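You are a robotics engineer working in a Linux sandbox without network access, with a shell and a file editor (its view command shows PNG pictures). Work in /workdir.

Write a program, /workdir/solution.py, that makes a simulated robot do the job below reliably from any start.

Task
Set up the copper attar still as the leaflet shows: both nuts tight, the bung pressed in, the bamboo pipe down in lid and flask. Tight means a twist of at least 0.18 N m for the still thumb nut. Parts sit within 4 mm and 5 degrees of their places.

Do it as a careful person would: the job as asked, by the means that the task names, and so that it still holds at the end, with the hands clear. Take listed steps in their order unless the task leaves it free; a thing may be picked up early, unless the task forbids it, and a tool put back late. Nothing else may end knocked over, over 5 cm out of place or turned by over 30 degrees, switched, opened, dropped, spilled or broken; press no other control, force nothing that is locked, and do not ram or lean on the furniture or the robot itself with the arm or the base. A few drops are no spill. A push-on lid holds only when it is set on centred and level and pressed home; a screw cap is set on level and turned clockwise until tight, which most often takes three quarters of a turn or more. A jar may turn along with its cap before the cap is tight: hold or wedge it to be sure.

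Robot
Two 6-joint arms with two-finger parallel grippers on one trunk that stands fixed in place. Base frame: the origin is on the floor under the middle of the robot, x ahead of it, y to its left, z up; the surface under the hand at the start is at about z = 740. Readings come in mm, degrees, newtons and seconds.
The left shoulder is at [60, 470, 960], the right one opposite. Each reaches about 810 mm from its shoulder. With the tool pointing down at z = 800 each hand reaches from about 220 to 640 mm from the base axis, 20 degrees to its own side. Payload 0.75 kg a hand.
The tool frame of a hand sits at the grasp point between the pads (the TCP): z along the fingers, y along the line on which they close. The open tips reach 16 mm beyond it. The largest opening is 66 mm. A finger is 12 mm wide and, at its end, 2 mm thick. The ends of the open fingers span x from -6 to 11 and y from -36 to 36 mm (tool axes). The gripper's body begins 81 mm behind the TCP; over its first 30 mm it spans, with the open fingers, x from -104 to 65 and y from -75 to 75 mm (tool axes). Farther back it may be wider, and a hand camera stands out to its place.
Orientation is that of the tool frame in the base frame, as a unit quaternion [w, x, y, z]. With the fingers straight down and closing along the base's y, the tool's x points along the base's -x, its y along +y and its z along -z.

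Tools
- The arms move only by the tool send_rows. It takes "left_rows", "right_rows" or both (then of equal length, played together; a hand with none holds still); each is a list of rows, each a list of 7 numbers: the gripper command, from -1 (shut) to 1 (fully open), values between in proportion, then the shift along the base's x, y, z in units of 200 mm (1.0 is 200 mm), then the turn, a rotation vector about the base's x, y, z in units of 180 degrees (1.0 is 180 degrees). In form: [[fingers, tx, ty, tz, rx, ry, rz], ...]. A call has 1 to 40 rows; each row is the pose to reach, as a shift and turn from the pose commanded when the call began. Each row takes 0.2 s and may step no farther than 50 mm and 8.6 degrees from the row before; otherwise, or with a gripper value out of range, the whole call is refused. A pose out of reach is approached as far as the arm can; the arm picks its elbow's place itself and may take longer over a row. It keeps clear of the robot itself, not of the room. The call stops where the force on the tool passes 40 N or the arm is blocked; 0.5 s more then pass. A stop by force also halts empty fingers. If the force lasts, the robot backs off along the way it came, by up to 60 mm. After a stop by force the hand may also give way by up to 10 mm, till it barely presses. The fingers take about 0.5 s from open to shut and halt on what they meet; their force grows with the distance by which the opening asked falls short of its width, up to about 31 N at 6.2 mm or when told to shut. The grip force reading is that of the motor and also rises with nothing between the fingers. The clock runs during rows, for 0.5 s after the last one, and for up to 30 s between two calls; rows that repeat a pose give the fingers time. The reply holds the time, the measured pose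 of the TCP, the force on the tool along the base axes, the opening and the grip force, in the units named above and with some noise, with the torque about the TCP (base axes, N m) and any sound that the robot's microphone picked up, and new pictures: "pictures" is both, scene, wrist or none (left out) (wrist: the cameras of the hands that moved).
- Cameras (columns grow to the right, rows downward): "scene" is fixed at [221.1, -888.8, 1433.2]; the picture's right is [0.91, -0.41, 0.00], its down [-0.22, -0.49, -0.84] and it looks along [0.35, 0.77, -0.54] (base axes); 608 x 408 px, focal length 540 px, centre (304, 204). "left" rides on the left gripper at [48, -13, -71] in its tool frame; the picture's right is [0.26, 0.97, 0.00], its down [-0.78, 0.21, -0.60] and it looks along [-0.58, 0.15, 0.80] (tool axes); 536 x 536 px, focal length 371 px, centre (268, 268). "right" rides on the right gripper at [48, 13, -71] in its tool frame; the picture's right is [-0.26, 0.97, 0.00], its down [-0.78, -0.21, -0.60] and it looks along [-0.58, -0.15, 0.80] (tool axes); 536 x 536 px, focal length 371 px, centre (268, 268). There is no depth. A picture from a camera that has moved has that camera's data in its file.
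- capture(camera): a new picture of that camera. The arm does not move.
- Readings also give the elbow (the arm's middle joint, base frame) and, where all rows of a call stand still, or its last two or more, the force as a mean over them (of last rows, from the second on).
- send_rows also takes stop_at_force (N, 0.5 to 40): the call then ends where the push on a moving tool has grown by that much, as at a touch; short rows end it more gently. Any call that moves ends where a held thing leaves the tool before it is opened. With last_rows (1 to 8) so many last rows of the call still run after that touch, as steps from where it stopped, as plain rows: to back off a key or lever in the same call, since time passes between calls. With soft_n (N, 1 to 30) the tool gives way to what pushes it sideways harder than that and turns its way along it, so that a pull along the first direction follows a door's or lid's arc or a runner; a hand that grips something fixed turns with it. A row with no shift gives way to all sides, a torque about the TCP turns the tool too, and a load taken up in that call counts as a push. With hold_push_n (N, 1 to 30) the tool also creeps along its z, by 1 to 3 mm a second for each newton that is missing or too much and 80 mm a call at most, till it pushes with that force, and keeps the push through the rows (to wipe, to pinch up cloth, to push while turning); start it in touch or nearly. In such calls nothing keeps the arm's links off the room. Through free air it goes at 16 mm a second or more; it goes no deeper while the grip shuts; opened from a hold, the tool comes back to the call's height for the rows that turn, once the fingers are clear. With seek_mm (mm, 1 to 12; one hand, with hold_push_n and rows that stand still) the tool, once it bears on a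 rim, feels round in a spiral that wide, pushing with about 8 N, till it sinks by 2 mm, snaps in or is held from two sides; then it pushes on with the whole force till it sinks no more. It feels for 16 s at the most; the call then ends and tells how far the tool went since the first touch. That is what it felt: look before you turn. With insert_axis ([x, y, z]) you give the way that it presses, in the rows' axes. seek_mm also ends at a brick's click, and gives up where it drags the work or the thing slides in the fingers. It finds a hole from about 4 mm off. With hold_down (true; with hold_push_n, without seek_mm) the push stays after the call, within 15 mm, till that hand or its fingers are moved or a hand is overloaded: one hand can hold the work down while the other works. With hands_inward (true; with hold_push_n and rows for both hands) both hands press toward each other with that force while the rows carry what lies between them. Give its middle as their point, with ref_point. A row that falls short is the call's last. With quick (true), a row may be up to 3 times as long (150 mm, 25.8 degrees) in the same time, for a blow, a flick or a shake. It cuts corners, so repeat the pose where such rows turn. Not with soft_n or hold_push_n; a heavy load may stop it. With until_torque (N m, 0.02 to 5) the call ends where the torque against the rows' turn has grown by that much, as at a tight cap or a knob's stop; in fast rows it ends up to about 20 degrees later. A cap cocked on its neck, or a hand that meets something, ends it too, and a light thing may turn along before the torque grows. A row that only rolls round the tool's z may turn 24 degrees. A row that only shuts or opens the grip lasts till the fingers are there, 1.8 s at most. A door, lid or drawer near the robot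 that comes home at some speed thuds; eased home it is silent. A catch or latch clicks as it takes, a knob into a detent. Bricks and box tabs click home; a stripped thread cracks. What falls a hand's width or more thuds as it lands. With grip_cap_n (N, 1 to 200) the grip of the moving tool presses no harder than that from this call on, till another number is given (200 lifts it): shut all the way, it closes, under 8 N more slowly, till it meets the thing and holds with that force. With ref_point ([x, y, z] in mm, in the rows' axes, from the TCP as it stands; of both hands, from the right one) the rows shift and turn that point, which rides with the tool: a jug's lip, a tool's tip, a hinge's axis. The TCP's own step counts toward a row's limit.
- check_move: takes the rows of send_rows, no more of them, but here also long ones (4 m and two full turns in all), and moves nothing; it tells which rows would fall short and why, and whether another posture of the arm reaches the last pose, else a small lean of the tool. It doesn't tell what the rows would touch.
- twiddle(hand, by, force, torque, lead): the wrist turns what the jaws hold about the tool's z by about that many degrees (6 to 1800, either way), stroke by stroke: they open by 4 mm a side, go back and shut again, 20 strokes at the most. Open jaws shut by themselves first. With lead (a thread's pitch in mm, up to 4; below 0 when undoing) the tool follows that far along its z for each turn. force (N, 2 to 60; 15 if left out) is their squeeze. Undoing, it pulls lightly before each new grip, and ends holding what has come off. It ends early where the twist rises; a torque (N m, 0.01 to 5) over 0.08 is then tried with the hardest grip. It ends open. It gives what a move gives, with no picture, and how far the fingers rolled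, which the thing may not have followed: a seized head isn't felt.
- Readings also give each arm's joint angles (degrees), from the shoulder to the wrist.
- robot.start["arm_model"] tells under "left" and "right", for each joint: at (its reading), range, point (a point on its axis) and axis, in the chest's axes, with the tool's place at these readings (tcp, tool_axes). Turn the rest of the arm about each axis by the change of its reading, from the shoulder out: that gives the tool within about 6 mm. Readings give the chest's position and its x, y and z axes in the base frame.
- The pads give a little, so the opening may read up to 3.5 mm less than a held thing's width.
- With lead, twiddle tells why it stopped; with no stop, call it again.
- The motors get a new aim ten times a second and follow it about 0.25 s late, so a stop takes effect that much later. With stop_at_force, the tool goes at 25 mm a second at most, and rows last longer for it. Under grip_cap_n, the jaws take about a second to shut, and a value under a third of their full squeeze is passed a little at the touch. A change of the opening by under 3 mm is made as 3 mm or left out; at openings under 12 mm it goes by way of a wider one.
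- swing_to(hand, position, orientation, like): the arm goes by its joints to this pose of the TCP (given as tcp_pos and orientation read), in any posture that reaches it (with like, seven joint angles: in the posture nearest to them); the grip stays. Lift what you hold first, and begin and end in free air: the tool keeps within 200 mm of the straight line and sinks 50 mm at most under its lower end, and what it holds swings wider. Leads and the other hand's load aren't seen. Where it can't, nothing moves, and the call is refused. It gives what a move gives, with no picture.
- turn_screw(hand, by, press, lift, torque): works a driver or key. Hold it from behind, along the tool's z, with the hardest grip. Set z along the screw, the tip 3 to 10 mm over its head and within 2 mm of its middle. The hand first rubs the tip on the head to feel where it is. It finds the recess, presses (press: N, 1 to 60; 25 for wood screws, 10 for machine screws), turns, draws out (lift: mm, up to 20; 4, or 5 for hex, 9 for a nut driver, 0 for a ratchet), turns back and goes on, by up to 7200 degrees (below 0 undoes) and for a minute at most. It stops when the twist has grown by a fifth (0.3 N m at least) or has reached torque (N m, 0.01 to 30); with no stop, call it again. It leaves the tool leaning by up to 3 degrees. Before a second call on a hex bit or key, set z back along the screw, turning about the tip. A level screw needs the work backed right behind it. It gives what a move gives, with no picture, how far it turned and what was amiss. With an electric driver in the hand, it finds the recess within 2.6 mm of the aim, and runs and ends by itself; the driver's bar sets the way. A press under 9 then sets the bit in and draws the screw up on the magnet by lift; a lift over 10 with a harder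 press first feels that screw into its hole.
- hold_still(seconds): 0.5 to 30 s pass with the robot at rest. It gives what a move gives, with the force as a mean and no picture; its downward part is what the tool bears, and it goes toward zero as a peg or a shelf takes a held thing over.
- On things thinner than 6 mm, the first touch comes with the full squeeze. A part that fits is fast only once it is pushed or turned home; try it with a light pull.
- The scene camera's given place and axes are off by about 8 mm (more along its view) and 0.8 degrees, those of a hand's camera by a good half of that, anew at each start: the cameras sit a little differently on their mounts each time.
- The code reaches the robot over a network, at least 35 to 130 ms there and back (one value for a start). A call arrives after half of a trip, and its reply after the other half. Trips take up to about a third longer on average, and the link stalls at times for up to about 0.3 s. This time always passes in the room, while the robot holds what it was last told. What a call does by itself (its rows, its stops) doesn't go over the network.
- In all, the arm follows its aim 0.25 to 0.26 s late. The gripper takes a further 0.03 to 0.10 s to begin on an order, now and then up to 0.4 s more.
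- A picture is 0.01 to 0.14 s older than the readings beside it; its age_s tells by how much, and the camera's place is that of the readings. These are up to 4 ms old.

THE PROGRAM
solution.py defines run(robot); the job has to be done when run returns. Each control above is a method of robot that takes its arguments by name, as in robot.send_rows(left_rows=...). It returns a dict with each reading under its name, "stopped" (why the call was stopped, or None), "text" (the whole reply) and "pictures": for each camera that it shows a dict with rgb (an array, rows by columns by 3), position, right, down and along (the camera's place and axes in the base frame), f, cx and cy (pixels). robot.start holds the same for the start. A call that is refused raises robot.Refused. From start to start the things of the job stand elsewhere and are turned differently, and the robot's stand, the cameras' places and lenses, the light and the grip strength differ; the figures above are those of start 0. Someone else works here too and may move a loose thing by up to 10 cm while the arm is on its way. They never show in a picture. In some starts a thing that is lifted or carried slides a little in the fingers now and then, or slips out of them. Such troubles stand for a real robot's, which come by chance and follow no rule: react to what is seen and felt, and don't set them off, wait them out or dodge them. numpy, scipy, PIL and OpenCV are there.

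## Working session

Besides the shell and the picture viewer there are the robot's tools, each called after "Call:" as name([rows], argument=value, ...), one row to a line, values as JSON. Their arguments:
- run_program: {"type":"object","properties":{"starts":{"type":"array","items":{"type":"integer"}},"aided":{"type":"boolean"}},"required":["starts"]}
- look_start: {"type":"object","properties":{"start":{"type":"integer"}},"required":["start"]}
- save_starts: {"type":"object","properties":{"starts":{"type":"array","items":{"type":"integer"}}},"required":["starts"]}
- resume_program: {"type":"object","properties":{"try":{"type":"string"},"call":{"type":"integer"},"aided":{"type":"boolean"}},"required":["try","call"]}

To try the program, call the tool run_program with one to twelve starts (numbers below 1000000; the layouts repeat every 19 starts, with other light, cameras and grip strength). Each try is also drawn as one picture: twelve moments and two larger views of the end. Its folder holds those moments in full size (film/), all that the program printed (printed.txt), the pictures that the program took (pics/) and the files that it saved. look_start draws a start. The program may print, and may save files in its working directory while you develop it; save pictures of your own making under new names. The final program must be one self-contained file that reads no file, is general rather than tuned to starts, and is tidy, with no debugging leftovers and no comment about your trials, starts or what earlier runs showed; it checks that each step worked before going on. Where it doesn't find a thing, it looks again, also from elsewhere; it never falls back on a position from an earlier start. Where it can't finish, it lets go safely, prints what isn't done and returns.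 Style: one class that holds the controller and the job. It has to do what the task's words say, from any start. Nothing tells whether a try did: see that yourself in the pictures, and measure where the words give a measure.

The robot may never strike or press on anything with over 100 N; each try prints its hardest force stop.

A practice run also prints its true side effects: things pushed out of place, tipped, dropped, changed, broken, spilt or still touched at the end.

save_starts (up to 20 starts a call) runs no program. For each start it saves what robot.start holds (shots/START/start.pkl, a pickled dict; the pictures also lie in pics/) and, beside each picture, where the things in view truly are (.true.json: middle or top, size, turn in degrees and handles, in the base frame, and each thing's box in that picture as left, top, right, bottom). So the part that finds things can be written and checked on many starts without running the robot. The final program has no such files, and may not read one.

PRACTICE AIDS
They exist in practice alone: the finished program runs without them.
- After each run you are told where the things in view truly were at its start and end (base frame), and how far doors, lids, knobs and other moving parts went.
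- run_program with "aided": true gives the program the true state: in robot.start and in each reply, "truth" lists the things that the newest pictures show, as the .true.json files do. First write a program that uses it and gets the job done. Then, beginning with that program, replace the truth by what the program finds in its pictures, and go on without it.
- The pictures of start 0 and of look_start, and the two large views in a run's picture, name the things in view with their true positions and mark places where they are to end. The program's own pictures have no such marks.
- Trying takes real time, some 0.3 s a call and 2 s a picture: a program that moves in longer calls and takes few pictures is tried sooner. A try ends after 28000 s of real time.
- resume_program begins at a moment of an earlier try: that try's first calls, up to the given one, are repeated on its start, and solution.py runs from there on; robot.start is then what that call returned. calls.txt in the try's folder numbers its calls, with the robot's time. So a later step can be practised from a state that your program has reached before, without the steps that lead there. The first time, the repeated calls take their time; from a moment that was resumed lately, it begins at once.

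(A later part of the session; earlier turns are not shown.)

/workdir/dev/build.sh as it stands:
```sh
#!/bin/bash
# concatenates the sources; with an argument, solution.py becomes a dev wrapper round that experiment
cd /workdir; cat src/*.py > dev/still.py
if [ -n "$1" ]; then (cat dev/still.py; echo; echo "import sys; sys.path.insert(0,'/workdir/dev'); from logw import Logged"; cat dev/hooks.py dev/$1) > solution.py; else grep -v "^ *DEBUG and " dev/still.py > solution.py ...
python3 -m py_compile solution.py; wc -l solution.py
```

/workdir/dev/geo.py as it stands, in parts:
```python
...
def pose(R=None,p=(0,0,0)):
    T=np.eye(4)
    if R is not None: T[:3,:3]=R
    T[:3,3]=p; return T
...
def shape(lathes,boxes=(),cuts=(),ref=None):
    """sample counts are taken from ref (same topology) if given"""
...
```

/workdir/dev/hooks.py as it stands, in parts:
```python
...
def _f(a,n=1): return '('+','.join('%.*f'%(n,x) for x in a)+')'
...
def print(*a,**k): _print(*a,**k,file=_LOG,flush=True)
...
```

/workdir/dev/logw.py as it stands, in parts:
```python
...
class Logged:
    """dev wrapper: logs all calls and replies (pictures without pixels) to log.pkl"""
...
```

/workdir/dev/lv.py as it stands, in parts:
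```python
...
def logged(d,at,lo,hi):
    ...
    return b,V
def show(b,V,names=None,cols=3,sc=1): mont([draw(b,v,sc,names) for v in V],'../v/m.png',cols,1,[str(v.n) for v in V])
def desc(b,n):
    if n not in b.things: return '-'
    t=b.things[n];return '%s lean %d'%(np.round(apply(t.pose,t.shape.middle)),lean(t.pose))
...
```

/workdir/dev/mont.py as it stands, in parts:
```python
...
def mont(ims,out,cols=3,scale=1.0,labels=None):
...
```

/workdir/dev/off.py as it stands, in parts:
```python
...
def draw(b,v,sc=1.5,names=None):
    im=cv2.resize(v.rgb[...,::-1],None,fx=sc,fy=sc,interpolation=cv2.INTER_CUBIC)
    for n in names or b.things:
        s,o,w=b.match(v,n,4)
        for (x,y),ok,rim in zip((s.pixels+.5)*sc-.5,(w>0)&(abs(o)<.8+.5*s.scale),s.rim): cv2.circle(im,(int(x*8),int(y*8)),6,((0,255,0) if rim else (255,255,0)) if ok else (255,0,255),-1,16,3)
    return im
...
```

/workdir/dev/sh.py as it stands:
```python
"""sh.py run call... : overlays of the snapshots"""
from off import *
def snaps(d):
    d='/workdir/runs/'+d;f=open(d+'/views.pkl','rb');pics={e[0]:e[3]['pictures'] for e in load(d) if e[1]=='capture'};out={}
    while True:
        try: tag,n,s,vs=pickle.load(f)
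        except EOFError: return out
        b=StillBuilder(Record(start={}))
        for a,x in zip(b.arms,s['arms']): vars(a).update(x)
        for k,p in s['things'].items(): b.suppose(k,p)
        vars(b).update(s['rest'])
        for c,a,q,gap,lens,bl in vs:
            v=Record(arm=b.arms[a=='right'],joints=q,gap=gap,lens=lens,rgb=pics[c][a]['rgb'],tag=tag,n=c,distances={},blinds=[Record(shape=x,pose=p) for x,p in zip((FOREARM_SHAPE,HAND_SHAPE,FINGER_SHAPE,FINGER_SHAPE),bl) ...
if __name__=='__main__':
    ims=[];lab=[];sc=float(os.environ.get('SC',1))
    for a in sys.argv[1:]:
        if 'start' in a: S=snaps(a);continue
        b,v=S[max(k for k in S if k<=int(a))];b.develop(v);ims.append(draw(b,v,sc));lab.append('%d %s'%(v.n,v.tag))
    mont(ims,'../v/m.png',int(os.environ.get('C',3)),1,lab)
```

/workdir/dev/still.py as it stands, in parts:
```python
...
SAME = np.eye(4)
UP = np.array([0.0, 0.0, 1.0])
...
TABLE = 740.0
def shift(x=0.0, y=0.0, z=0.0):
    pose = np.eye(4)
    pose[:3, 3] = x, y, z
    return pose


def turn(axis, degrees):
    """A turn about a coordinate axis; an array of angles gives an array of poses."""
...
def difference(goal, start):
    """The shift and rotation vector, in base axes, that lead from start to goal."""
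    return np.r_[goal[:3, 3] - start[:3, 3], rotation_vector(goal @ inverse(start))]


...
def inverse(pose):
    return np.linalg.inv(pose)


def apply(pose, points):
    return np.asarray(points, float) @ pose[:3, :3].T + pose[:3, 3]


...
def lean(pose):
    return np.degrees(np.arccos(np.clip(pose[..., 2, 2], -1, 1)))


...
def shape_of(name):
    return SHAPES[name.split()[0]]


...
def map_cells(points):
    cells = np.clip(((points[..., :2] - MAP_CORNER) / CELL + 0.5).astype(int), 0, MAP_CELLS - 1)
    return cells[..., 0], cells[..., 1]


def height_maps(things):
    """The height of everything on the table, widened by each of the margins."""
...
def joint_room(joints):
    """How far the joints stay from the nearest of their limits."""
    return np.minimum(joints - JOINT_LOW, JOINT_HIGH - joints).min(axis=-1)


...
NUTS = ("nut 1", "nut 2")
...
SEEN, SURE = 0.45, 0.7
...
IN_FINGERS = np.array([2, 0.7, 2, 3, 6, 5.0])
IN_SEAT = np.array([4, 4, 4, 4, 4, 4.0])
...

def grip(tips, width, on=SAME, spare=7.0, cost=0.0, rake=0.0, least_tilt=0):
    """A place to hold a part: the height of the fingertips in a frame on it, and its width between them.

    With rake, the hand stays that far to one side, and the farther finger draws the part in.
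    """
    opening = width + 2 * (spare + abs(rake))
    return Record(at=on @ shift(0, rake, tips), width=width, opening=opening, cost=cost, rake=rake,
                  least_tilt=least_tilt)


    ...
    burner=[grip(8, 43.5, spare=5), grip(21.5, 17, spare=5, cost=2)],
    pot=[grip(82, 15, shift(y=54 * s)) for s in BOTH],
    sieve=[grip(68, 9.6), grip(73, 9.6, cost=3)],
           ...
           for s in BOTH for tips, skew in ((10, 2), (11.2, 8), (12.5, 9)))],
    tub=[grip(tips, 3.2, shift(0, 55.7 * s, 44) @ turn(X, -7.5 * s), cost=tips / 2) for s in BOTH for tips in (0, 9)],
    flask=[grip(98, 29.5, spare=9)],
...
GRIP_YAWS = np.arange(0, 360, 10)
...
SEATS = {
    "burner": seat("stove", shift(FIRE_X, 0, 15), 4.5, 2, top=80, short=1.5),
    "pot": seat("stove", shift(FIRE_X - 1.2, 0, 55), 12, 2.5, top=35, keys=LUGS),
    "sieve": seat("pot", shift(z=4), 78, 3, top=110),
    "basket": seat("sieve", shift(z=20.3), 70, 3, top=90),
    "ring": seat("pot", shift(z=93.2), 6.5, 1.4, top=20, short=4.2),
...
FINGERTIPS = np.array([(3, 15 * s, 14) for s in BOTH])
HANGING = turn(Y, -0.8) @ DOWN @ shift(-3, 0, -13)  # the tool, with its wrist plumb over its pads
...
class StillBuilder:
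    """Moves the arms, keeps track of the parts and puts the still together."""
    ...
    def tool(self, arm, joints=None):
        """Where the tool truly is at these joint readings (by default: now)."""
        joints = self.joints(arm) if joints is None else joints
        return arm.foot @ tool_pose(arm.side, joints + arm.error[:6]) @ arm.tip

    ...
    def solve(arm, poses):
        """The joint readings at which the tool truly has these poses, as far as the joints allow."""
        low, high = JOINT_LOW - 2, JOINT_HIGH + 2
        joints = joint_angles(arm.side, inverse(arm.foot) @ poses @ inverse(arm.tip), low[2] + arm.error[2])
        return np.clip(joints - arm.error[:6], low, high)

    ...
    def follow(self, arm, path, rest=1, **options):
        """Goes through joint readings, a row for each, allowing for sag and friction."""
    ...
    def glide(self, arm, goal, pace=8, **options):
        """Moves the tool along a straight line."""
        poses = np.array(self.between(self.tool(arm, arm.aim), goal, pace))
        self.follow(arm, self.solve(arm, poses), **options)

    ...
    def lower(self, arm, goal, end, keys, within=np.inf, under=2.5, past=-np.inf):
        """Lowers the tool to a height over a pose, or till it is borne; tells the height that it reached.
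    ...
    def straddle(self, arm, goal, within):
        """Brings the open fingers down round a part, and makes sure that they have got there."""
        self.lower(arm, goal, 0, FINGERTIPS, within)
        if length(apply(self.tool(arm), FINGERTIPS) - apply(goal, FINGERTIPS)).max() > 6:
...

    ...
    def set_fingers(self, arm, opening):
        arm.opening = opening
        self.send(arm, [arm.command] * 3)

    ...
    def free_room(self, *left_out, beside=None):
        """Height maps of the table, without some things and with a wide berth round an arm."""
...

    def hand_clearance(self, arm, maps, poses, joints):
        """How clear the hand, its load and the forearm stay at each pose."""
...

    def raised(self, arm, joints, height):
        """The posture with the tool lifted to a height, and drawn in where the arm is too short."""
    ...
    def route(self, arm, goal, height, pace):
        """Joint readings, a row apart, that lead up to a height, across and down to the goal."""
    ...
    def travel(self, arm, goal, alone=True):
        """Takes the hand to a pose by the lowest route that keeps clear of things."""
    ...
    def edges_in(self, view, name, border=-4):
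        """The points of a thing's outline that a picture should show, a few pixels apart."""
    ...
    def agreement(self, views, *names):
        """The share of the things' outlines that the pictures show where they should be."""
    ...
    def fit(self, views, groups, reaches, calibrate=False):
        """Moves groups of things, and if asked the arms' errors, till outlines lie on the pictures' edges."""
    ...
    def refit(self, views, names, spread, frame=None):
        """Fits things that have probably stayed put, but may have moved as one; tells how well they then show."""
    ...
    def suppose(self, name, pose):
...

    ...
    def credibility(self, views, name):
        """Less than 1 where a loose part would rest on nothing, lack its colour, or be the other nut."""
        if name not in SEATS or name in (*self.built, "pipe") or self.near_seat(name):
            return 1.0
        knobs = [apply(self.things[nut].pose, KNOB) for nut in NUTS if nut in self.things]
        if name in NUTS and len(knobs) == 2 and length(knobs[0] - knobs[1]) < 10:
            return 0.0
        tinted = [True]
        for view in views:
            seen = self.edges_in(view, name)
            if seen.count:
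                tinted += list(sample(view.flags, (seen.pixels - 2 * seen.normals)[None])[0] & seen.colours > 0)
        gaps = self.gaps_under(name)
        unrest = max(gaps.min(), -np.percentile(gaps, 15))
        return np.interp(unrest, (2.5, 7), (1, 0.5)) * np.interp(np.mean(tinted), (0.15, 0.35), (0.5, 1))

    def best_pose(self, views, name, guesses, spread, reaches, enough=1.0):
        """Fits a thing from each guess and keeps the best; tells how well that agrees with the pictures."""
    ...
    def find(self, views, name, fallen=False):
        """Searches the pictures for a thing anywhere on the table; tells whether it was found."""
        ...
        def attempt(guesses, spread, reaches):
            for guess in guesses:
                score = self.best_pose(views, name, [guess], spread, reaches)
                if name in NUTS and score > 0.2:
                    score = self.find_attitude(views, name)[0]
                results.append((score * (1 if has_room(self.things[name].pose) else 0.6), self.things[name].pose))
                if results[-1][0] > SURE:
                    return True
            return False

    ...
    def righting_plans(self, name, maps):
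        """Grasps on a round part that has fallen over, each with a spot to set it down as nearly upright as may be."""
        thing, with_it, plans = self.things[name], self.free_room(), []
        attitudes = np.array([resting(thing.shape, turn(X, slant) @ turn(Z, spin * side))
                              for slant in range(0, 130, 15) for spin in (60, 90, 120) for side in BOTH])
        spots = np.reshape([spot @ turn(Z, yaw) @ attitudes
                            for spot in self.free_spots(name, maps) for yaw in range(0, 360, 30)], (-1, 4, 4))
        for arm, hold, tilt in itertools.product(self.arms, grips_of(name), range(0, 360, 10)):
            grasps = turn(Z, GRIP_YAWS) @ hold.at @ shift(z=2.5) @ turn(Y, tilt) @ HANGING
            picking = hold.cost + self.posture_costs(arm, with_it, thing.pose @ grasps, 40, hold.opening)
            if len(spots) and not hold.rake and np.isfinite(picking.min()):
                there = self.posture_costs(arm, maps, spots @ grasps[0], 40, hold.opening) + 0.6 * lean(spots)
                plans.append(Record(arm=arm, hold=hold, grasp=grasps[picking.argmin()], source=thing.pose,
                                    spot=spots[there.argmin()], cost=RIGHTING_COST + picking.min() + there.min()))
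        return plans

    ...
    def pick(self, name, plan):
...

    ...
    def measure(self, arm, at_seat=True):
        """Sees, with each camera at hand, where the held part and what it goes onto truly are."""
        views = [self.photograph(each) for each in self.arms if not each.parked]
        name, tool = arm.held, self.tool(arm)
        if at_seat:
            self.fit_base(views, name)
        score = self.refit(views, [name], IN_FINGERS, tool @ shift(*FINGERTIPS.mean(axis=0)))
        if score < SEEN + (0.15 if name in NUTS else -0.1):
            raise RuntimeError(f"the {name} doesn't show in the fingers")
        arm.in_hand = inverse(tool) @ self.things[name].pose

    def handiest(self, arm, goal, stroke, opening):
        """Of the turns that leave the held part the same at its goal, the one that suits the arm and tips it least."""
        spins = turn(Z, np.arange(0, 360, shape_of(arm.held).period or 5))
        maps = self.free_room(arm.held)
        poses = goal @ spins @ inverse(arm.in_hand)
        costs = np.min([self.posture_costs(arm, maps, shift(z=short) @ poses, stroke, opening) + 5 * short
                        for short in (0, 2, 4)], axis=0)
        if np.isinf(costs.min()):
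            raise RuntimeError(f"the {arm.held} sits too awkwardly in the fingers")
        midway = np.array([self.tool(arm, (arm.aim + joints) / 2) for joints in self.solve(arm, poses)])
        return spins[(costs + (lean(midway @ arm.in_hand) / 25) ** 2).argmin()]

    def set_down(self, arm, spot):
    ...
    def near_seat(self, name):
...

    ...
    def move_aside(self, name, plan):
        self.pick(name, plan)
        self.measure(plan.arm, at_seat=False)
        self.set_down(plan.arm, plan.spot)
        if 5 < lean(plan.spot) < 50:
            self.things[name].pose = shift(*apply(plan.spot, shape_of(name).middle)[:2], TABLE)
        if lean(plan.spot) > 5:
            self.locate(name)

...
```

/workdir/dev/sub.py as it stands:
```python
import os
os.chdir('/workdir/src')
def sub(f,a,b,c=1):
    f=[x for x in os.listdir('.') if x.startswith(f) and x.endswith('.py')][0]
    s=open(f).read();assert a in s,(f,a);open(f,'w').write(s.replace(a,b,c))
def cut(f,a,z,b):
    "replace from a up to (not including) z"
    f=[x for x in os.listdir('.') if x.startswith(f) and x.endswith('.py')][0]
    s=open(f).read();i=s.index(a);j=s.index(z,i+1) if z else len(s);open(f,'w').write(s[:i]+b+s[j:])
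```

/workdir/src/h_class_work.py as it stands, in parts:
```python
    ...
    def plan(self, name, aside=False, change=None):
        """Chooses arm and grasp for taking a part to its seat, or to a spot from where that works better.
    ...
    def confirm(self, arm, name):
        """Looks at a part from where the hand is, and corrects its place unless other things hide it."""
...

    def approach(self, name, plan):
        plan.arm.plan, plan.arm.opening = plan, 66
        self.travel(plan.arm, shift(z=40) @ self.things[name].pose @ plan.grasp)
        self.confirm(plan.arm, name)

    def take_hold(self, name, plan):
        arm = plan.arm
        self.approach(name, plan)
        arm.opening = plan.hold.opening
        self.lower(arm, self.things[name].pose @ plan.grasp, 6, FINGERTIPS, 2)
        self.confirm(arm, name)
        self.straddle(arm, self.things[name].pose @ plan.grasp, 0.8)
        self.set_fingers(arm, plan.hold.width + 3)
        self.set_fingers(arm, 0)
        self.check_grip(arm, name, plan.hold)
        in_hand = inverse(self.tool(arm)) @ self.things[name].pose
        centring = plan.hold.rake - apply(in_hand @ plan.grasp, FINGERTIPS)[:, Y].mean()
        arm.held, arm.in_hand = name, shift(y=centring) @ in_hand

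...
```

View /workdir/v/m.png

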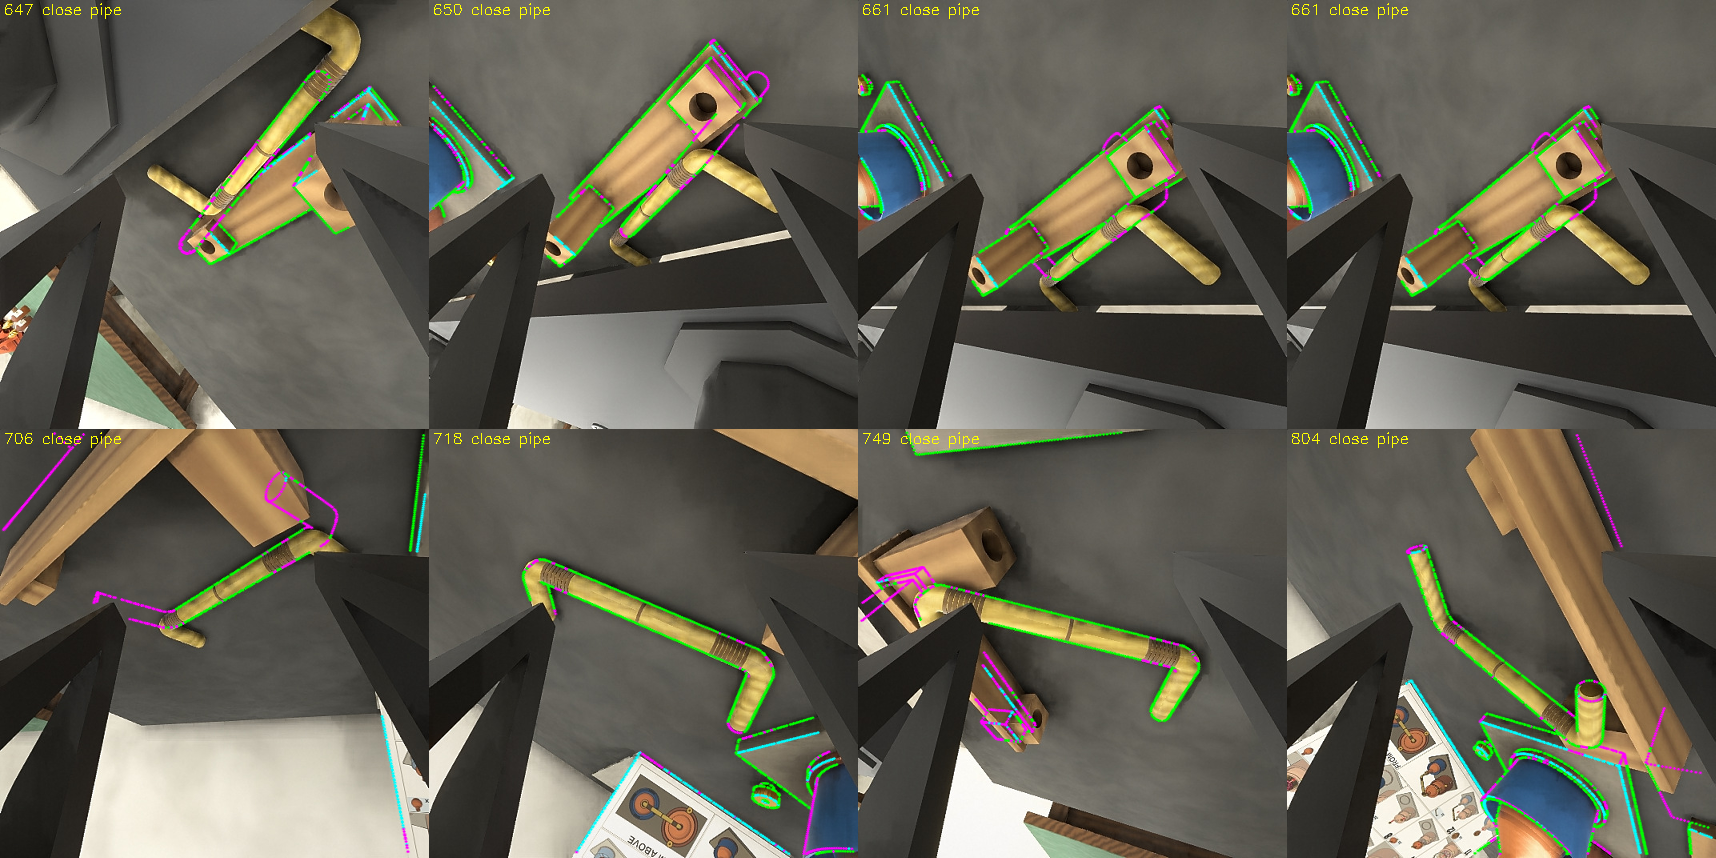

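```bash
cd /workdir/dev; python3 - <<'E'
from sub import *
sub('g_','''        if name not in SEATS or name in (*self.built, "pipe") or self.near_seat(name):
            return 1.0
''','''        racked = name == "pipe" and lean(self.things[name].pose) < 15
        if name not in SEATS or name in self.built or racked or self.near_seat(name):
            return 1.0
''')
E
bash build.sh x_drop.py; cat > t1.py <<'E'
from lv import *
for d,at,lo,hi in (('061_start192',650,651,657),('061_start191',899,900,909),('061_start193',666,667,673),('061_start195',626,627,633),('061_start196',792,793,800)):
    b,V=logged(d,at,lo,hi);V=V[:3];t=time.time();r=b.find(V,'pipe',fallen=True);print(d,[v.n for v in V],r,desc(b,'pipe'),r and (np.round(b.things['pipe'].pose[:3,3]),round(b.agreement(V,'pipe'),2),b.credibility(V,'pipe')),round(time.time()-t))
    if d=='061_start192': show(b,V,['pipe','rack'])
E
python3 t1.py
```

```text
2278 solution.py
061_start192 [652, 654, 656] True [ 274. -406.  753.] lean 87 (array([ 323., -376.,  750.]), np.float64(0.7), np.float64(1.0)) 13
061_start191 [901, 904, 907] True [ 280. -269.  748.] lean 90 (array([ 228., -292.,  749.]), np.float64(0.88), np.float64(1.0)) 10
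061_start193 [668, 670, 673] True [ 499. -289.  757.] lean 106 (array([ 444., -285.,  773.]), np.float64(0.89), np.float64(1.0)) 11
061_start195 [628, 631, 633] True [ 337. -371.  748.] lean 88 (array([ 283., -387.,  747.]), np.float64(0.83), np.float64(1.0)) 11
061_start196 [794, 797, 799] True [ 406. -308.  756.] lean 102 (array([ 351., -316.,  768.]), np.float64(0.86), np.float64(1.0)) 10
```

View /workdir/v/m.png

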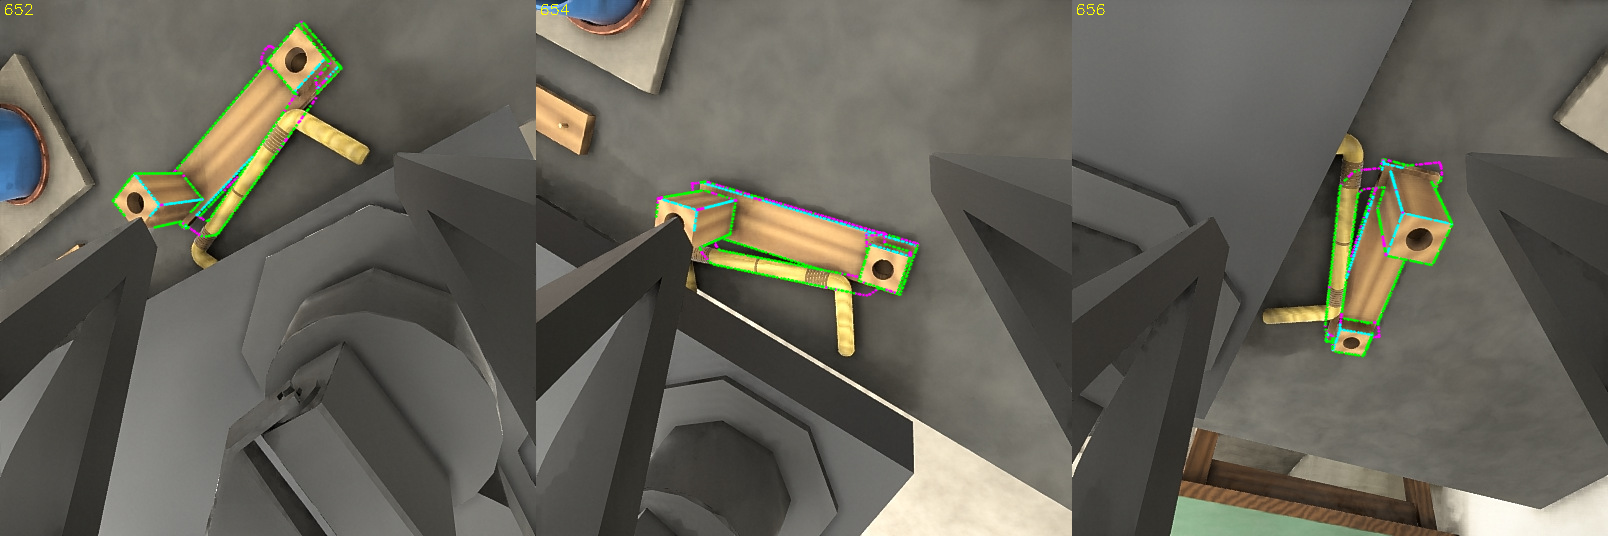

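```bash
cd /workdir/dev; cat > t1.py <<'E'
from lv import *
still.SURE=.95
b,V=logged('061_start192',650,651,657);f=b.best_pose
def g(*a,**k):
    s=f(*a,**k);t=b.things['pipe'];c=apply(t.pose,t.shape.points);H=height_maps([b.things['rack']])[0];H[H>835]=0
    print('%.2f'%s,np.round(t.pose[:3,3]),np.round(t.pose[:3,2],1),'under %.2f'%(c[:,2]<H[map_cells(c)]-5).mean());return s
b.best_pose=g;b.find(V,'pipe',fallen=True)
E
python3 t1.py
```

```text
0.34 [ 217. -411.  752.] [0. 0. 1.] under 0.00
0.27 [ 217. -411.  752.] [0. 0. 1.] under 0.00
0.24 [ 213. -380.  752.] [0. 0. 1.] under 0.00
0.20 [ 213. -378.  752.] [0. 0. 1.] under 0.00
0.23 [ 192. -314.  752.] [0. 0. 1.] under 0.00
0.24 [ 193. -316.  752.] [0. 0. 1.] under 0.00
0.16 [ 169. -550.  752.] [0. 0. 1.] under 0.00
0.09 [ 169. -551.  752.] [0. 0. 1.] under 0.00
0.15 [ 310. -481.  752.] [0. 0. 1.] under 0.00
0.10 [ 314. -481.  752.] [0. 0. 1.] under 0.00
0.23 [ 269. -421.  752.] [0. 0. 1.] under 0.00
0.23 [ 269. -421.  752.] [0. 0. 1.] under 0.00
0.10 [ 203. -558.  752.] [0. 0. 1.] under 0.00
0.09 [ 201. -562.  752.] [0. 0. 1.] under 0.00
0.16 [ 276. -447.  752.] [0. 0. 1.] under 0.00
0.10 [ 279. -444.  752.] [0. 0. 1.] under 0.00
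0.67 [ 319. -377.  727.] [-0.8 -0.5  0.3] under 0.24
0.51 [ 320. -382.  724.] [-0.8 -0.5  0.3] under 0.29
0.70 [ 323. -376.  750.] [-0.9 -0.5  0. ] under 0.16
0.71 [ 323. -376.  753.] [-0.9 -0.5  0. ] under 0.15
0.69 [ 328. -398.  734.] [-1.  -0.2  0.2] under 0.16
0.36 [ 330. -374.  740.] [-0.9 -0.4  0.3] under 0.24
0.33 [ 335. -378.  746.] [-0.9 -0.3  0.2] under 0.25
0.44 [ 334. -402.  740.] [-1.  -0.1  0.1] under 0.14
0.19 [ 336. -403.  728.] [-1.  -0.   0.2] under 0.30
0.24 [ 331. -383.  747.] [-0.9 -0.4 -0. ] under 0.21
0.35 [ 319. -402.  708.] [-0.9 -0.1  0.5] under 0.20
0.31 [ 328. -398.  732.] [-0.9 -0.1  0.3] under 0.16
0.81 [ 154. -441.  753.] [0.9 0.5 0. ] under 0.00
0.35 [ 307. -394.  697.] [-0.8 -0.1  0.6] under 0.14
0.35 [ 322. -404.  713.] [-0.9 -0.1  0.4] under 0.23
0.49 [ 169. -473.  734.] [0.8 0.5 0.2] under 0.06
0.81 [ 155. -441.  753.] [0.9 0.5 0. ] under 0.00
0.66 [ 315. -361.  734.] [-0.8 -0.5  0.2] under 0.11
0.45 [ 173. -441.  808.] [ 0.8  0.1 -0.6] under 0.05
0.63 [ 329. -407.  785.] [-0.9 -0.2 -0.3] under 0.18
```

```bash
cd /workdir/dev; python3 - <<'E'
from sub import *
sub('g_','''        racked = name == "pipe" and lean(self.things[name].pose) < 15
        if name not in SEATS or name in self.built or racked or self.near_seat(name):
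            return 1.0
''','''        if name not in SEATS or name in (*self.built, "pipe") or self.near_seat(name):
            return 1.0
''')
sub('g_','''                if results[-1][0] > SURE:
                    return True''','''                if results[-1][0] > SURE + 0.1 * (name == "pipe"):  # its bar alone may agree, with the legs astray
                    return True''')
sub('e_','''def grip(tips, width, on=SAME, spare=7.0, cost=0.0, rake=0.0, least_tilt=0):
    """A place to hold a part: the height of the fingertips in a frame on it, and its width between them.

    With rake, the hand stays that far to one side, and the farther finger draws the part in.
    """''','''def grip(tips, width, on=SAME, spare=7.0, cost=0.0, rake=0.0, least_tilt=0, inside=0.0):
    """A place to hold a part: the height of the fingertips in a frame on it, and its width between them.

    With rake, the hand stays that far to one side, and the farther finger draws the part in.
    With inside, one finger reaches that far into the part's mouth.
    """''')
sub('e_','''                  least_tilt=least_tilt)''','''                  least_tilt=least_tilt, inside=inside)''')
sub('e_','''pot=[grip(82, 15, shift(y=54 * s)) for s in BOTH],''','''pot=[grip(82, 15, shift(y=54 * s), inside=18) for s in BOTH],''')
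sub('e_','''    tub=[grip(tips, 3.2, shift(0, 55.7 * s, 44) @ turn(X, -7.5 * s), cost=tips / 2) for s in BOTH for tips in (0, 9)],''','''    tub=[grip(tips, 3.2, shift(0, 55.7 * s, 44) @ turn(X, -7.5 * s), cost=tips / 2, inside=20 - tips)
         for s in BOTH for tips in (0, 9)],''')
cut('h_','    def approach(self, name, plan):','        self.straddle(arm, self.things[name].pose @ plan.grasp, 0.8)','''    def way_in(self, name, plan):
        """Where the fingers come down for a grasp: in front of the mouth, if a vessel lies on its side."""
        pose = self.things[name].pose
        return pose @ shift(z=1.4 * plan.hold.inside * (lean(pose) > 30)) @ plan.grasp

    def approach(self, name, plan):
        plan.arm.plan, plan.arm.opening = plan, 66
        self.travel(plan.arm, shift(z=40) @ self.way_in(name, plan))
        self.confirm(plan.arm, name)

    def take_hold(self, name, plan):
        arm = plan.arm
        self.approach(name, plan)
        arm.opening = plan.hold.opening
        self.lower(arm, self.way_in(name, plan), 6, FINGERTIPS, 2)
        self.confirm(arm, name)
''')
E
sed -n '/def way_in/,/def pick/p' ../src/h_class_work.py; grep -n "FINGER = " -A6 ../src/c_pictures.py
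```

```text
    def way_in(self, name, plan):
        """Where the fingers come down for a grasp: in front of the mouth, if a vessel lies on its side."""
        pose = self.things[name].pose
        return pose @ shift(z=1.4 * plan.hold.inside * (lean(pose) > 30)) @ plan.grasp

    def approach(self, name, plan):
        plan.arm.plan, plan.arm.opening = plan, 66
        self.travel(plan.arm, shift(z=40) @ self.way_in(name, plan))
        self.confirm(plan.arm, name)

    def take_hold(self, name, plan):
        arm = plan.arm
        self.approach(name, plan)
        arm.opening = plan.hold.opening
        self.lower(arm, self.way_in(name, plan), 6, FINGERTIPS, 2)
        self.confirm(arm, name)
        self.straddle(arm, self.things[name].pose @ plan.grasp, 0.8)
        self.set_fingers(arm, plan.hold.width + 3)
        self.set_fingers(arm, 0)
        self.check_grip(arm, name, plan.hold)
        in_hand = inverse(self.tool(arm)) @ self.things[name].pose
        centring = plan.hold.rake - apply(in_hand @ plan.grasp, FINGERTIPS)[:, Y].mean()
        arm.held, arm.in_hand = name, shift(y=centring) @ in_hand

    def pick(self, name, plan):
4:FINGER = ((16, -2, 8, 0, 2), (-20, -14.7, 15.4, 3.5, 17.7), (-34, -19.6, 23, 4.9, 27), (-50, -24, 23, 6.5, 32))
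5-FINGER_EDGES = (((7.93, 1.96, 16), (0.206, 0.435, -1), np.arange(2, 30, 1.0)),
6-                ((-1.92, 0, 16), (-0.352, 0.098, -1), np.arange(2, 48, 1.5)),
7-                ((-1.92, 0, 16), (1, 0, 0), np.arange(1.5, 9, 1.0)))
8-# The map of the table on which things are searched for.
9-VOTE_CELL, VOTE_PAD = 4.0, 70
10-VOTE_CORNER, VOTE_CELLS = np.array([140.0, -720.0]), (200, 360)
```

```bash
cd /workdir/dev; python3 - <<'E'
from sub import *
sub('e_','''    With inside, one finger reaches that far into the part's mouth.''','''    With inside, the fingers have to come in that far along the part's axis, through its mouth.''')
sub('e_','inside=18','inside=45')
sub('e_','inside=20 - tips','inside=27 - tips')
sub('h_','1.4 * plan.hold.inside','plan.hold.inside')
sub('h_','''            grasps = turn(Z, GRIP_YAWS) @ hold.at @ shift(z=2.5) @ turn(Y, tilt) @ HANGING
''','''            deeper = shift(z=4.5 * (name == "flask"))  # its weight swings it round in the fingers
            grasps = turn(Z, GRIP_YAWS) @ hold.at @ shift(z=2.5) @ turn(Y, tilt) @ HANGING @ deeper
''')
sub('h_','''        score = self.refit(views, [name], IN_FINGERS, tool @ shift(*FINGERTIPS.mean(axis=0)))
        if score < SEEN + (0.15 if name in NUTS else -0.1):
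            raise RuntimeError(f"the {name} doesn't show in the fingers")
        arm.in_hand = inverse(tool) @ self.things[name].pose
''','''        pads = tool @ shift(*FINGERTIPS.mean(axis=0))
        steady = self.refit(views, [name], IN_FINGERS, pads) >= SEEN + (0.15 if name in NUTS else -0.1)
        swung = pads @ turn(Y, np.arange(-120, 121, 8)) @ inverse(pads) @ tool @ arm.in_hand
        if steady or self.best_pose(views, name, swung, IN_SEAT, (10, 6, 4)) > SEEN + 0.15:
            arm.in_hand = inverse(tool) @ self.things[name].pose
        self.things[name].pose = tool @ arm.in_hand
        if not steady:
            raise RuntimeError(f"the {name} isn't in the fingers as it was taken")
''')
sub('g_','''        if name not in SEATS or name in (*self.built, "pipe") or self.near_seat(name):''','''        if name not in SEATS or name in (*self.built, "pipe", *(arm.held for arm in self.arms)) or self.near_seat(name):''')
sub('i_','''        self.pick(name, plan)
        self.measure(plan.arm, at_seat=False)
        self.set_down(plan.arm, plan.spot)
''','''        """Lifts a part till it hangs free, sees how it does, and sets it down on the plan's spot."""
        arm = plan.arm
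        self.pick(name, plan)
        self.travel(arm, self.tool(arm, self.raised(arm, arm.aim, TABLE + 2 * shape_of(name).radius)))
        self.measure(arm, at_seat=False)
        self.set_down(arm, plan.spot)
''')
E
bash build.sh x_drop.py; cat > t1.py <<'E'
from lv import *
for d,at in (('061_start194',566),):
    b,V=logged(d,at,at,at);arm=V[0].arm;b.photograph=lambda a:V[0];h=arm.in_hand;b.things[arm.held].pose=b.tool(arm)@h;t=time.time()
    try: b.measure(arm,False)
    except RuntimeError as e: print(e)
    print(np.round(difference(arm.in_hand,h)),b.agreement(V,arm.held),desc(b,arm.held),time.time()-t);show(b,V,['flask'])
E
python3 t1.py; grep -c . /dev/null; grep -n "doesn't show" ../runs/0[56]*/dev.txt | sed 's/:.*Setback//' 
```

```text
2292 solution.py
the flask isn't in the fingers as it was taken
[ 0.  0.  0. -0. -0.  0.] 0.0 [ 665. -236.  811.] lean 105 0.44521141052246094
0
../runs/061_start194/dev.txt: the flask doesn't show in the fingers.
```

```bash
cd /workdir/dev; cat > t1.py <<'E'
from lv import *
b,V=logged('061_start194',566,566,566);arm=V[0].arm;tool=b.tool(arm);pads=tool@shift(*FINGERTIPS.mean(axis=0));ims=[]
for a in range(-48,49,8):
    P=pads@turn(Y,a)@inverse(pads)@tool@arm.in_hand;b.suppose('flask',P);s0=b.agreement(V,'flask');im=draw(b,V[0],.6,['flask']);s=b.best_pose(V,'flask',[P],IN_SEAT,(10,6,4));b.suppose('flask',P);s2=b.refit(V,['flask'],IN_FINGERS,pads)
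    print(a,'%.2f %.2f %.2f'%(s0,s,s2),b.edges_in(V[0],'flask').count,np.round(difference(inverse(pads)@b.things['flask'].pose@inverse(arm.in_hand)@inverse(tool)@pads,SAME)));ims.append(im)
mont(ims,'../v/m.png',5,1)
E
python3 t1.py
```

```text
-48 0.30 0.51 0.73 160 [  1.   0.   4.  -3. -38.  -0.]
-40 0.29 0.40 0.77 160 [  1.  -0.   4.  -1. -37.  -1.]
-32 0.36 0.36 0.76 162 [  2.  -0.   3.  -3. -36.   0.]
-24 0.38 0.41 0.76 159 [  2.  -0.   3.  -0. -36.  -0.]
-16 0.35 0.42 0.76 165 [  1.  -0.   4.   1. -37.  -1.]
-8 0.27 0.43 0.73 28 [-9.  0. -8. -6.  8. 14.]
0 0.00 0.00 -0.00 7 [-0. -0.  0. -0.  0. -0.]
8 0.00 0.00 -0.00 0 [ 0. -0.  0.  0.  8. -0.]
16 0.06 0.18 0.61 28 [-7.  0. -9.  5. 13.  2.]
24 0.07 0.10 0.63 27 [ -3.   1. -14.   2.  11.   6.]
32 0.00 0.00 -0.00 0 [ 0.  0.  0. -0. 32.  0.]
40 0.00 0.00 0.01 22 [-1. -1. -2.  3. 42.  8.]
48 0.00 0.03 0.01 25 [-5. -1. -3. -1. 36.  1.]
```

```bash
cd /workdir/dev; python3 - <<'E'
from sub import *
cut('h_','        steady = self.refit(views, [name], IN_FINGERS, pads)','    def handiest(','''        if self.refit(views, [name], IN_FINGERS, pads) < SEEN + (0.15 if name in NUTS else -0.1):
            self.see_swivel(arm, views, pads)
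            raise RuntimeError(f"the {name} isn't in the fingers as it was taken")
        arm.in_hand = inverse(tool) @ self.things[name].pose

    def see_swivel(self, arm, views, pads):
        """Looks for the held part at every angle to which it may have swung between the pads."""
        thing, tool, fits = self.things[arm.held], self.tool(arm), [(0, arm.in_hand)]
        for angle in range(-120, 121, 30):
            thing.pose = pads @ turn(Y, angle) @ inverse(pads) @ tool @ arm.in_hand
            score = self.refit(views, [arm.held], IN_FINGERS, pads)
            shown = sum(self.edges_in(view, arm.held).count for view in views)
            fits.append(((score - SEEN - 0.15) * shown, inverse(tool) @ thing.pose))
        arm.in_hand = max(fits, key=lambda fit: fit[0])[1]
        thing.pose = tool @ arm.in_hand

''')
sub('g_','''(*self.built, "pipe", *(arm.held for arm in self.arms))''','''(*self.built, "pipe")''')
E
bash build.sh x_drop.py; cat > t1.py <<'E'
from lv import *
for d,at in (('061_start194',566),):
    b,V=logged(d,at,at,at);arm=V[0].arm;b.photograph=lambda a:V[0];h=arm.in_hand;b.things[arm.held].pose=b.tool(arm)@h;t=time.time()
    try: b.measure(arm,False)
    except RuntimeError as e: print(e)
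    print(np.round(difference(arm.in_hand,h)),b.agreement(V,arm.held),desc(b,arm.held),time.time()-t);show(b,V,['flask'])
E
python3 t1.py; grep -B1 -A12 "FORCED DROP pipe" ../runs/061_start191/dev.txt | tail -7 | cut -c1-400; grep -A6 "plan pipe right cost 70.3" ../runs/061_start191/dev.txt | tail -3 | cut -c1-400;  grep -A12 "plan pipe right cost 78.2" ../runs/061_start193/dev.txt | cut -c1-300; grep -B12 "ring hasn't" ../runs/061_start190/dev.txt | cut -c1-300
```

```text
2300 solution.py
the flask isn't in the fingers as it was taken
[ 16.  -1.  67.  -4. -37.   0.] 0.7998454404945904 [ 677. -243.  786.] lean 72 1.4967882633209229
  misfit 1.5 z0.3 t0.1
 plan pipe right cost 70.3 tilt 56 w 16 at (226,-291,748) lean 90 
  confirm#927 0.76 31.0/4.4 14.0/2.6 8.5/0.5 7.2/0.5 5.7/0.7 |  confirm#933 0.82 2.0/2.4 1.3/1.9 1.3/1.9 0.3/1.0 0.3/1.0 |  gap 14.3
  lid [0.92, 0.9]  bung [0.89, 0.86]  pipe [0.76, 0.72]  hold#949 (-0.1,0.0,0.1,0.1,0.2,-0.7)
 34.2/2.3 32.5/2.6 32.2/0.6 30.7/0.2 |  lid [0.94, 0.9]  bung [0.84, 0.8]  pipe [0.81, 0.77]  hold#955 (0.1,0.0,0.1,0.0,0.5,-0.7)
 27.9/0.3 25.9/0.4 21.3/0.4 21.6/0.3 19.9/0.9 | 20.7/0.9 20.1/1.2 17.3/0.3 7.3/0.4 1.2/0.8 0.2/0.7 |  lid [0.94, 0.92]  bung [0.84, 0.82]  pipe [0.75, 0.71]  hold#968 (0.2,0.0,0.0,0.0,0.3,-0.4)
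  misfit 0.9 z0.3 t0.1
 27.9/0.3 25.9/0.4 21.3/0.4 21.6/0.3 19.9/0.9 | 20.7/0.9 20.1/1.2 17.3/0.3 7.3/0.4 1.2/0.8 0.2/0.7 |  lid [0.94, 0.92]  bung [0.84, 0.82]  pipe [0.75, 0.71]  hold#968 (0.2,0.0,0.0,0.0,0.3,-0.4)
  misfit 0.9 z0.3 t0.1
  lid [0.94, 0.91]  bung [0.86, 0.84]  pipe [0.58, 0.79]  misfit 2.2 z-2.9 t5.5
 plan pipe right cost 78.2 tilt 61 w 16 at (444,-284,774) lean 107 
  confirm#687 0.79 30.0/3.4 14.9/1.3 9.7/0.8 8.3/1.9 6.7/0.4 |  confirm#693 0.82 3.7/0.6 -1.0/1.0 -0.9/1.0 -0.7/0.2 |  gap 14.3
  lid [0.92, 0.91]  bung [0.89, 0.86]  pipe [0.71, 0.68]  hold#706 (0.5,0.0,-0.0,0.5,-1.6,-0.7)
 32.9/3.5 30.5/1.7 32.0/0.7 32.8/0.4 31.4/0.5 |  lid [0.93, 0.91]  bung [0.9, 0.87]  pipe [0.71, 0.69]  hold#713 (0.6,0.0,0.0,0.5,-2.0,-0.7)
 26.6/0.9 24.6/0.4 | 19.7/1.0 8.1/1.0 1.8/0.6 0.7/0.4 |  lid [0.88, 0.86]  bung [0.86, 0.84]  pipe [0.78, 0.76]  hold#721 (0.8,0.1,0.1,0.5,-2.3,-0.0)
  misfit 1.2 z1.4 t0.8
  lid [0.88, 0.86]  bung [0.87, 0.84]  pipe [0.56, 0.8]  misfit 2.6 z-2.2 t6.7
  inspect#730 0.83 False
Setback: the pipe hasn't stayed in its seat.
  pipe [0.8, 0.78]  close#737 pipe True 0.81
  lid [0.93, 0.91]  bung [0.91, 0.89]  pipe [0.85, 0.82]  misfit 1.8 z-2.3 t5.7
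  inspect#740 0.85 False
 plan pipe left cost 10.1 tilt 38 w 16 at (526,23,872) lean 6 

GAVE UP install sieve

== saved insta_ring call 410 t=883 cpu 258
 plan ring left cost 13.1 tilt 9 w 10.8 at (359,90,740) lean 0 
  confirm#415 0.79 31.7/1.7 17.9/0.4 10.9/0.3 7.6/0.8 5.5/1.6 |  confirm#421 0.88 1.2/2.1 -0.2/1.8 -0.6/0.4 |  gap 8.4
  pot [0.76, 0.83]  ring [0.64, 0.87]  hold#434 (0.9,0.1,-1.6,-0.4,-0.1,5.1)
 28.1/3.5 23.4/2.3 13.5/0.9 |  pot [0.86, 0.83]  ring [0.92, 0.89]  hold#439 (0.9,0.1,-1.4,-0.3,0.1,4.8)
 13.2/1.0 11.1/2.9 7.6/1.8 7.6/1.8 7.4/2.0 9.1/0.4 | 6.1/1.0 5.6/1.3 4.2/3.4!3 4.2/3.5!2 4.2/3.6!2 4.2/3.6 5.2/2.4!2 5.2/2.4!3 5.0/2.3!3 5.0/1.8!2 5.0/1.8!2 5.0/1.8!2 5.0/1.7!2 5.3/1.8!5 |  pot [0.78, 0.86]  ring [0.92, 0.89]  hold#461 (0.9,0.2,-1.4,-0.1,0.3,4.8)
  misfit 1.5 z4.9 t1.6
  pot [0.52, 0.84]  ring [0.66, 0.92]  misfit 3.3 z3.8 t2.6
  inspect#470 0.95 False
Setback: the ring hasn't stayed in its seat.
```

```bash
cd /workdir/dev; cat > x_drop2.py <<'E'
import os
ATTEMPTS=8
_s=int(os.getcwd().split('start')[1]) if 'start' in os.getcwd() else 0
_rng=np.random.default_rng(_s)
_DROPS={'pot':2,'flask':2,'sieve':_s%2}
_PI=StillBuilder.put_in;_PK=StillBuilder.pick
def _pick(b,name,plan):
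    if lean(plan.source)>30: _DROPS[name]=0
    _PK(b,name,plan)
StillBuilder.pick=_pick
def _put_in(b,name,plan):
    if _DROPS.get(name):
        _DROPS[name]-=1;arm=plan.arm;T=b.tool(arm,arm.aim)
        b.follow(arm,b.route(arm,b.raised(arm,arm.aim,T[2,3]+(70 if name=='pot' else 10)),0,24))
        maps=b.free_room(name)
        for _ in range(300):
            q=arm.aim+np.r_[0,0,0,_rng.normal(size=3)*(25,25,10)];G=b.tool(arm,q);G[:3,3]=b.tool(arm,arm.aim)[:3,3];q=b.solve(arm,G)
            if 28<lean(G@arm.in_hand)<45 and joint_room(q)>0 and b.hand_clearance(arm,maps,G[None],q[None])[0]>5: break
        else: G=b.tool(arm,arm.aim)
        b.glide(arm,G,20);b.set_fingers(arm,66);arm.held=None;print(' FORCED DROP',name,_f(b.things[name].pose[:3,3],0),'lean %.0f'%lean(b.things[name].pose))
        raise RuntimeError('forced drop')
    _PI(b,name,plan)
StillBuilder.put_in=_put_in
_PE=StillBuilder.persist
def _pe(b,step,name):
    if step.__name__ not in('get_ready','install') or name not in('parts','pot','tub','flask','sieve') or name=='sieve' and not(_s%2 and 'pot' in b.built): return True
    r=_PE(b,step,name)
    if not r: print('\nGAVE UP',step.__name__,name)
    return True
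StillBuilder.persist=_pe
def run(robot):
    StillBuilder(Logged(robot)).run()
E
cd /workdir; bash dev/build.sh x_drop2.py; cd dev; timeout 550 python3 fake.py 2>&1 | tail -4
cat > dr.sh <<'E'
cd /workdir; for d in runs/$1_*; do echo "#### $d"; grep -o "FORCED DROP.*\|Setback.*\|GAVE UP.*\| plan .*\|  find .*" $d/dev.txt | awk '/FORCED/{on=$3} {if(on!="" && (index($0,on)>0 || /Setback/) && $0!~/forced drop/) print}' | cut -c1-110 | uniq | head -40; done
E
```

```text
2301 solution.py
The still is set up.
nudge tub
nudge lid
923
```

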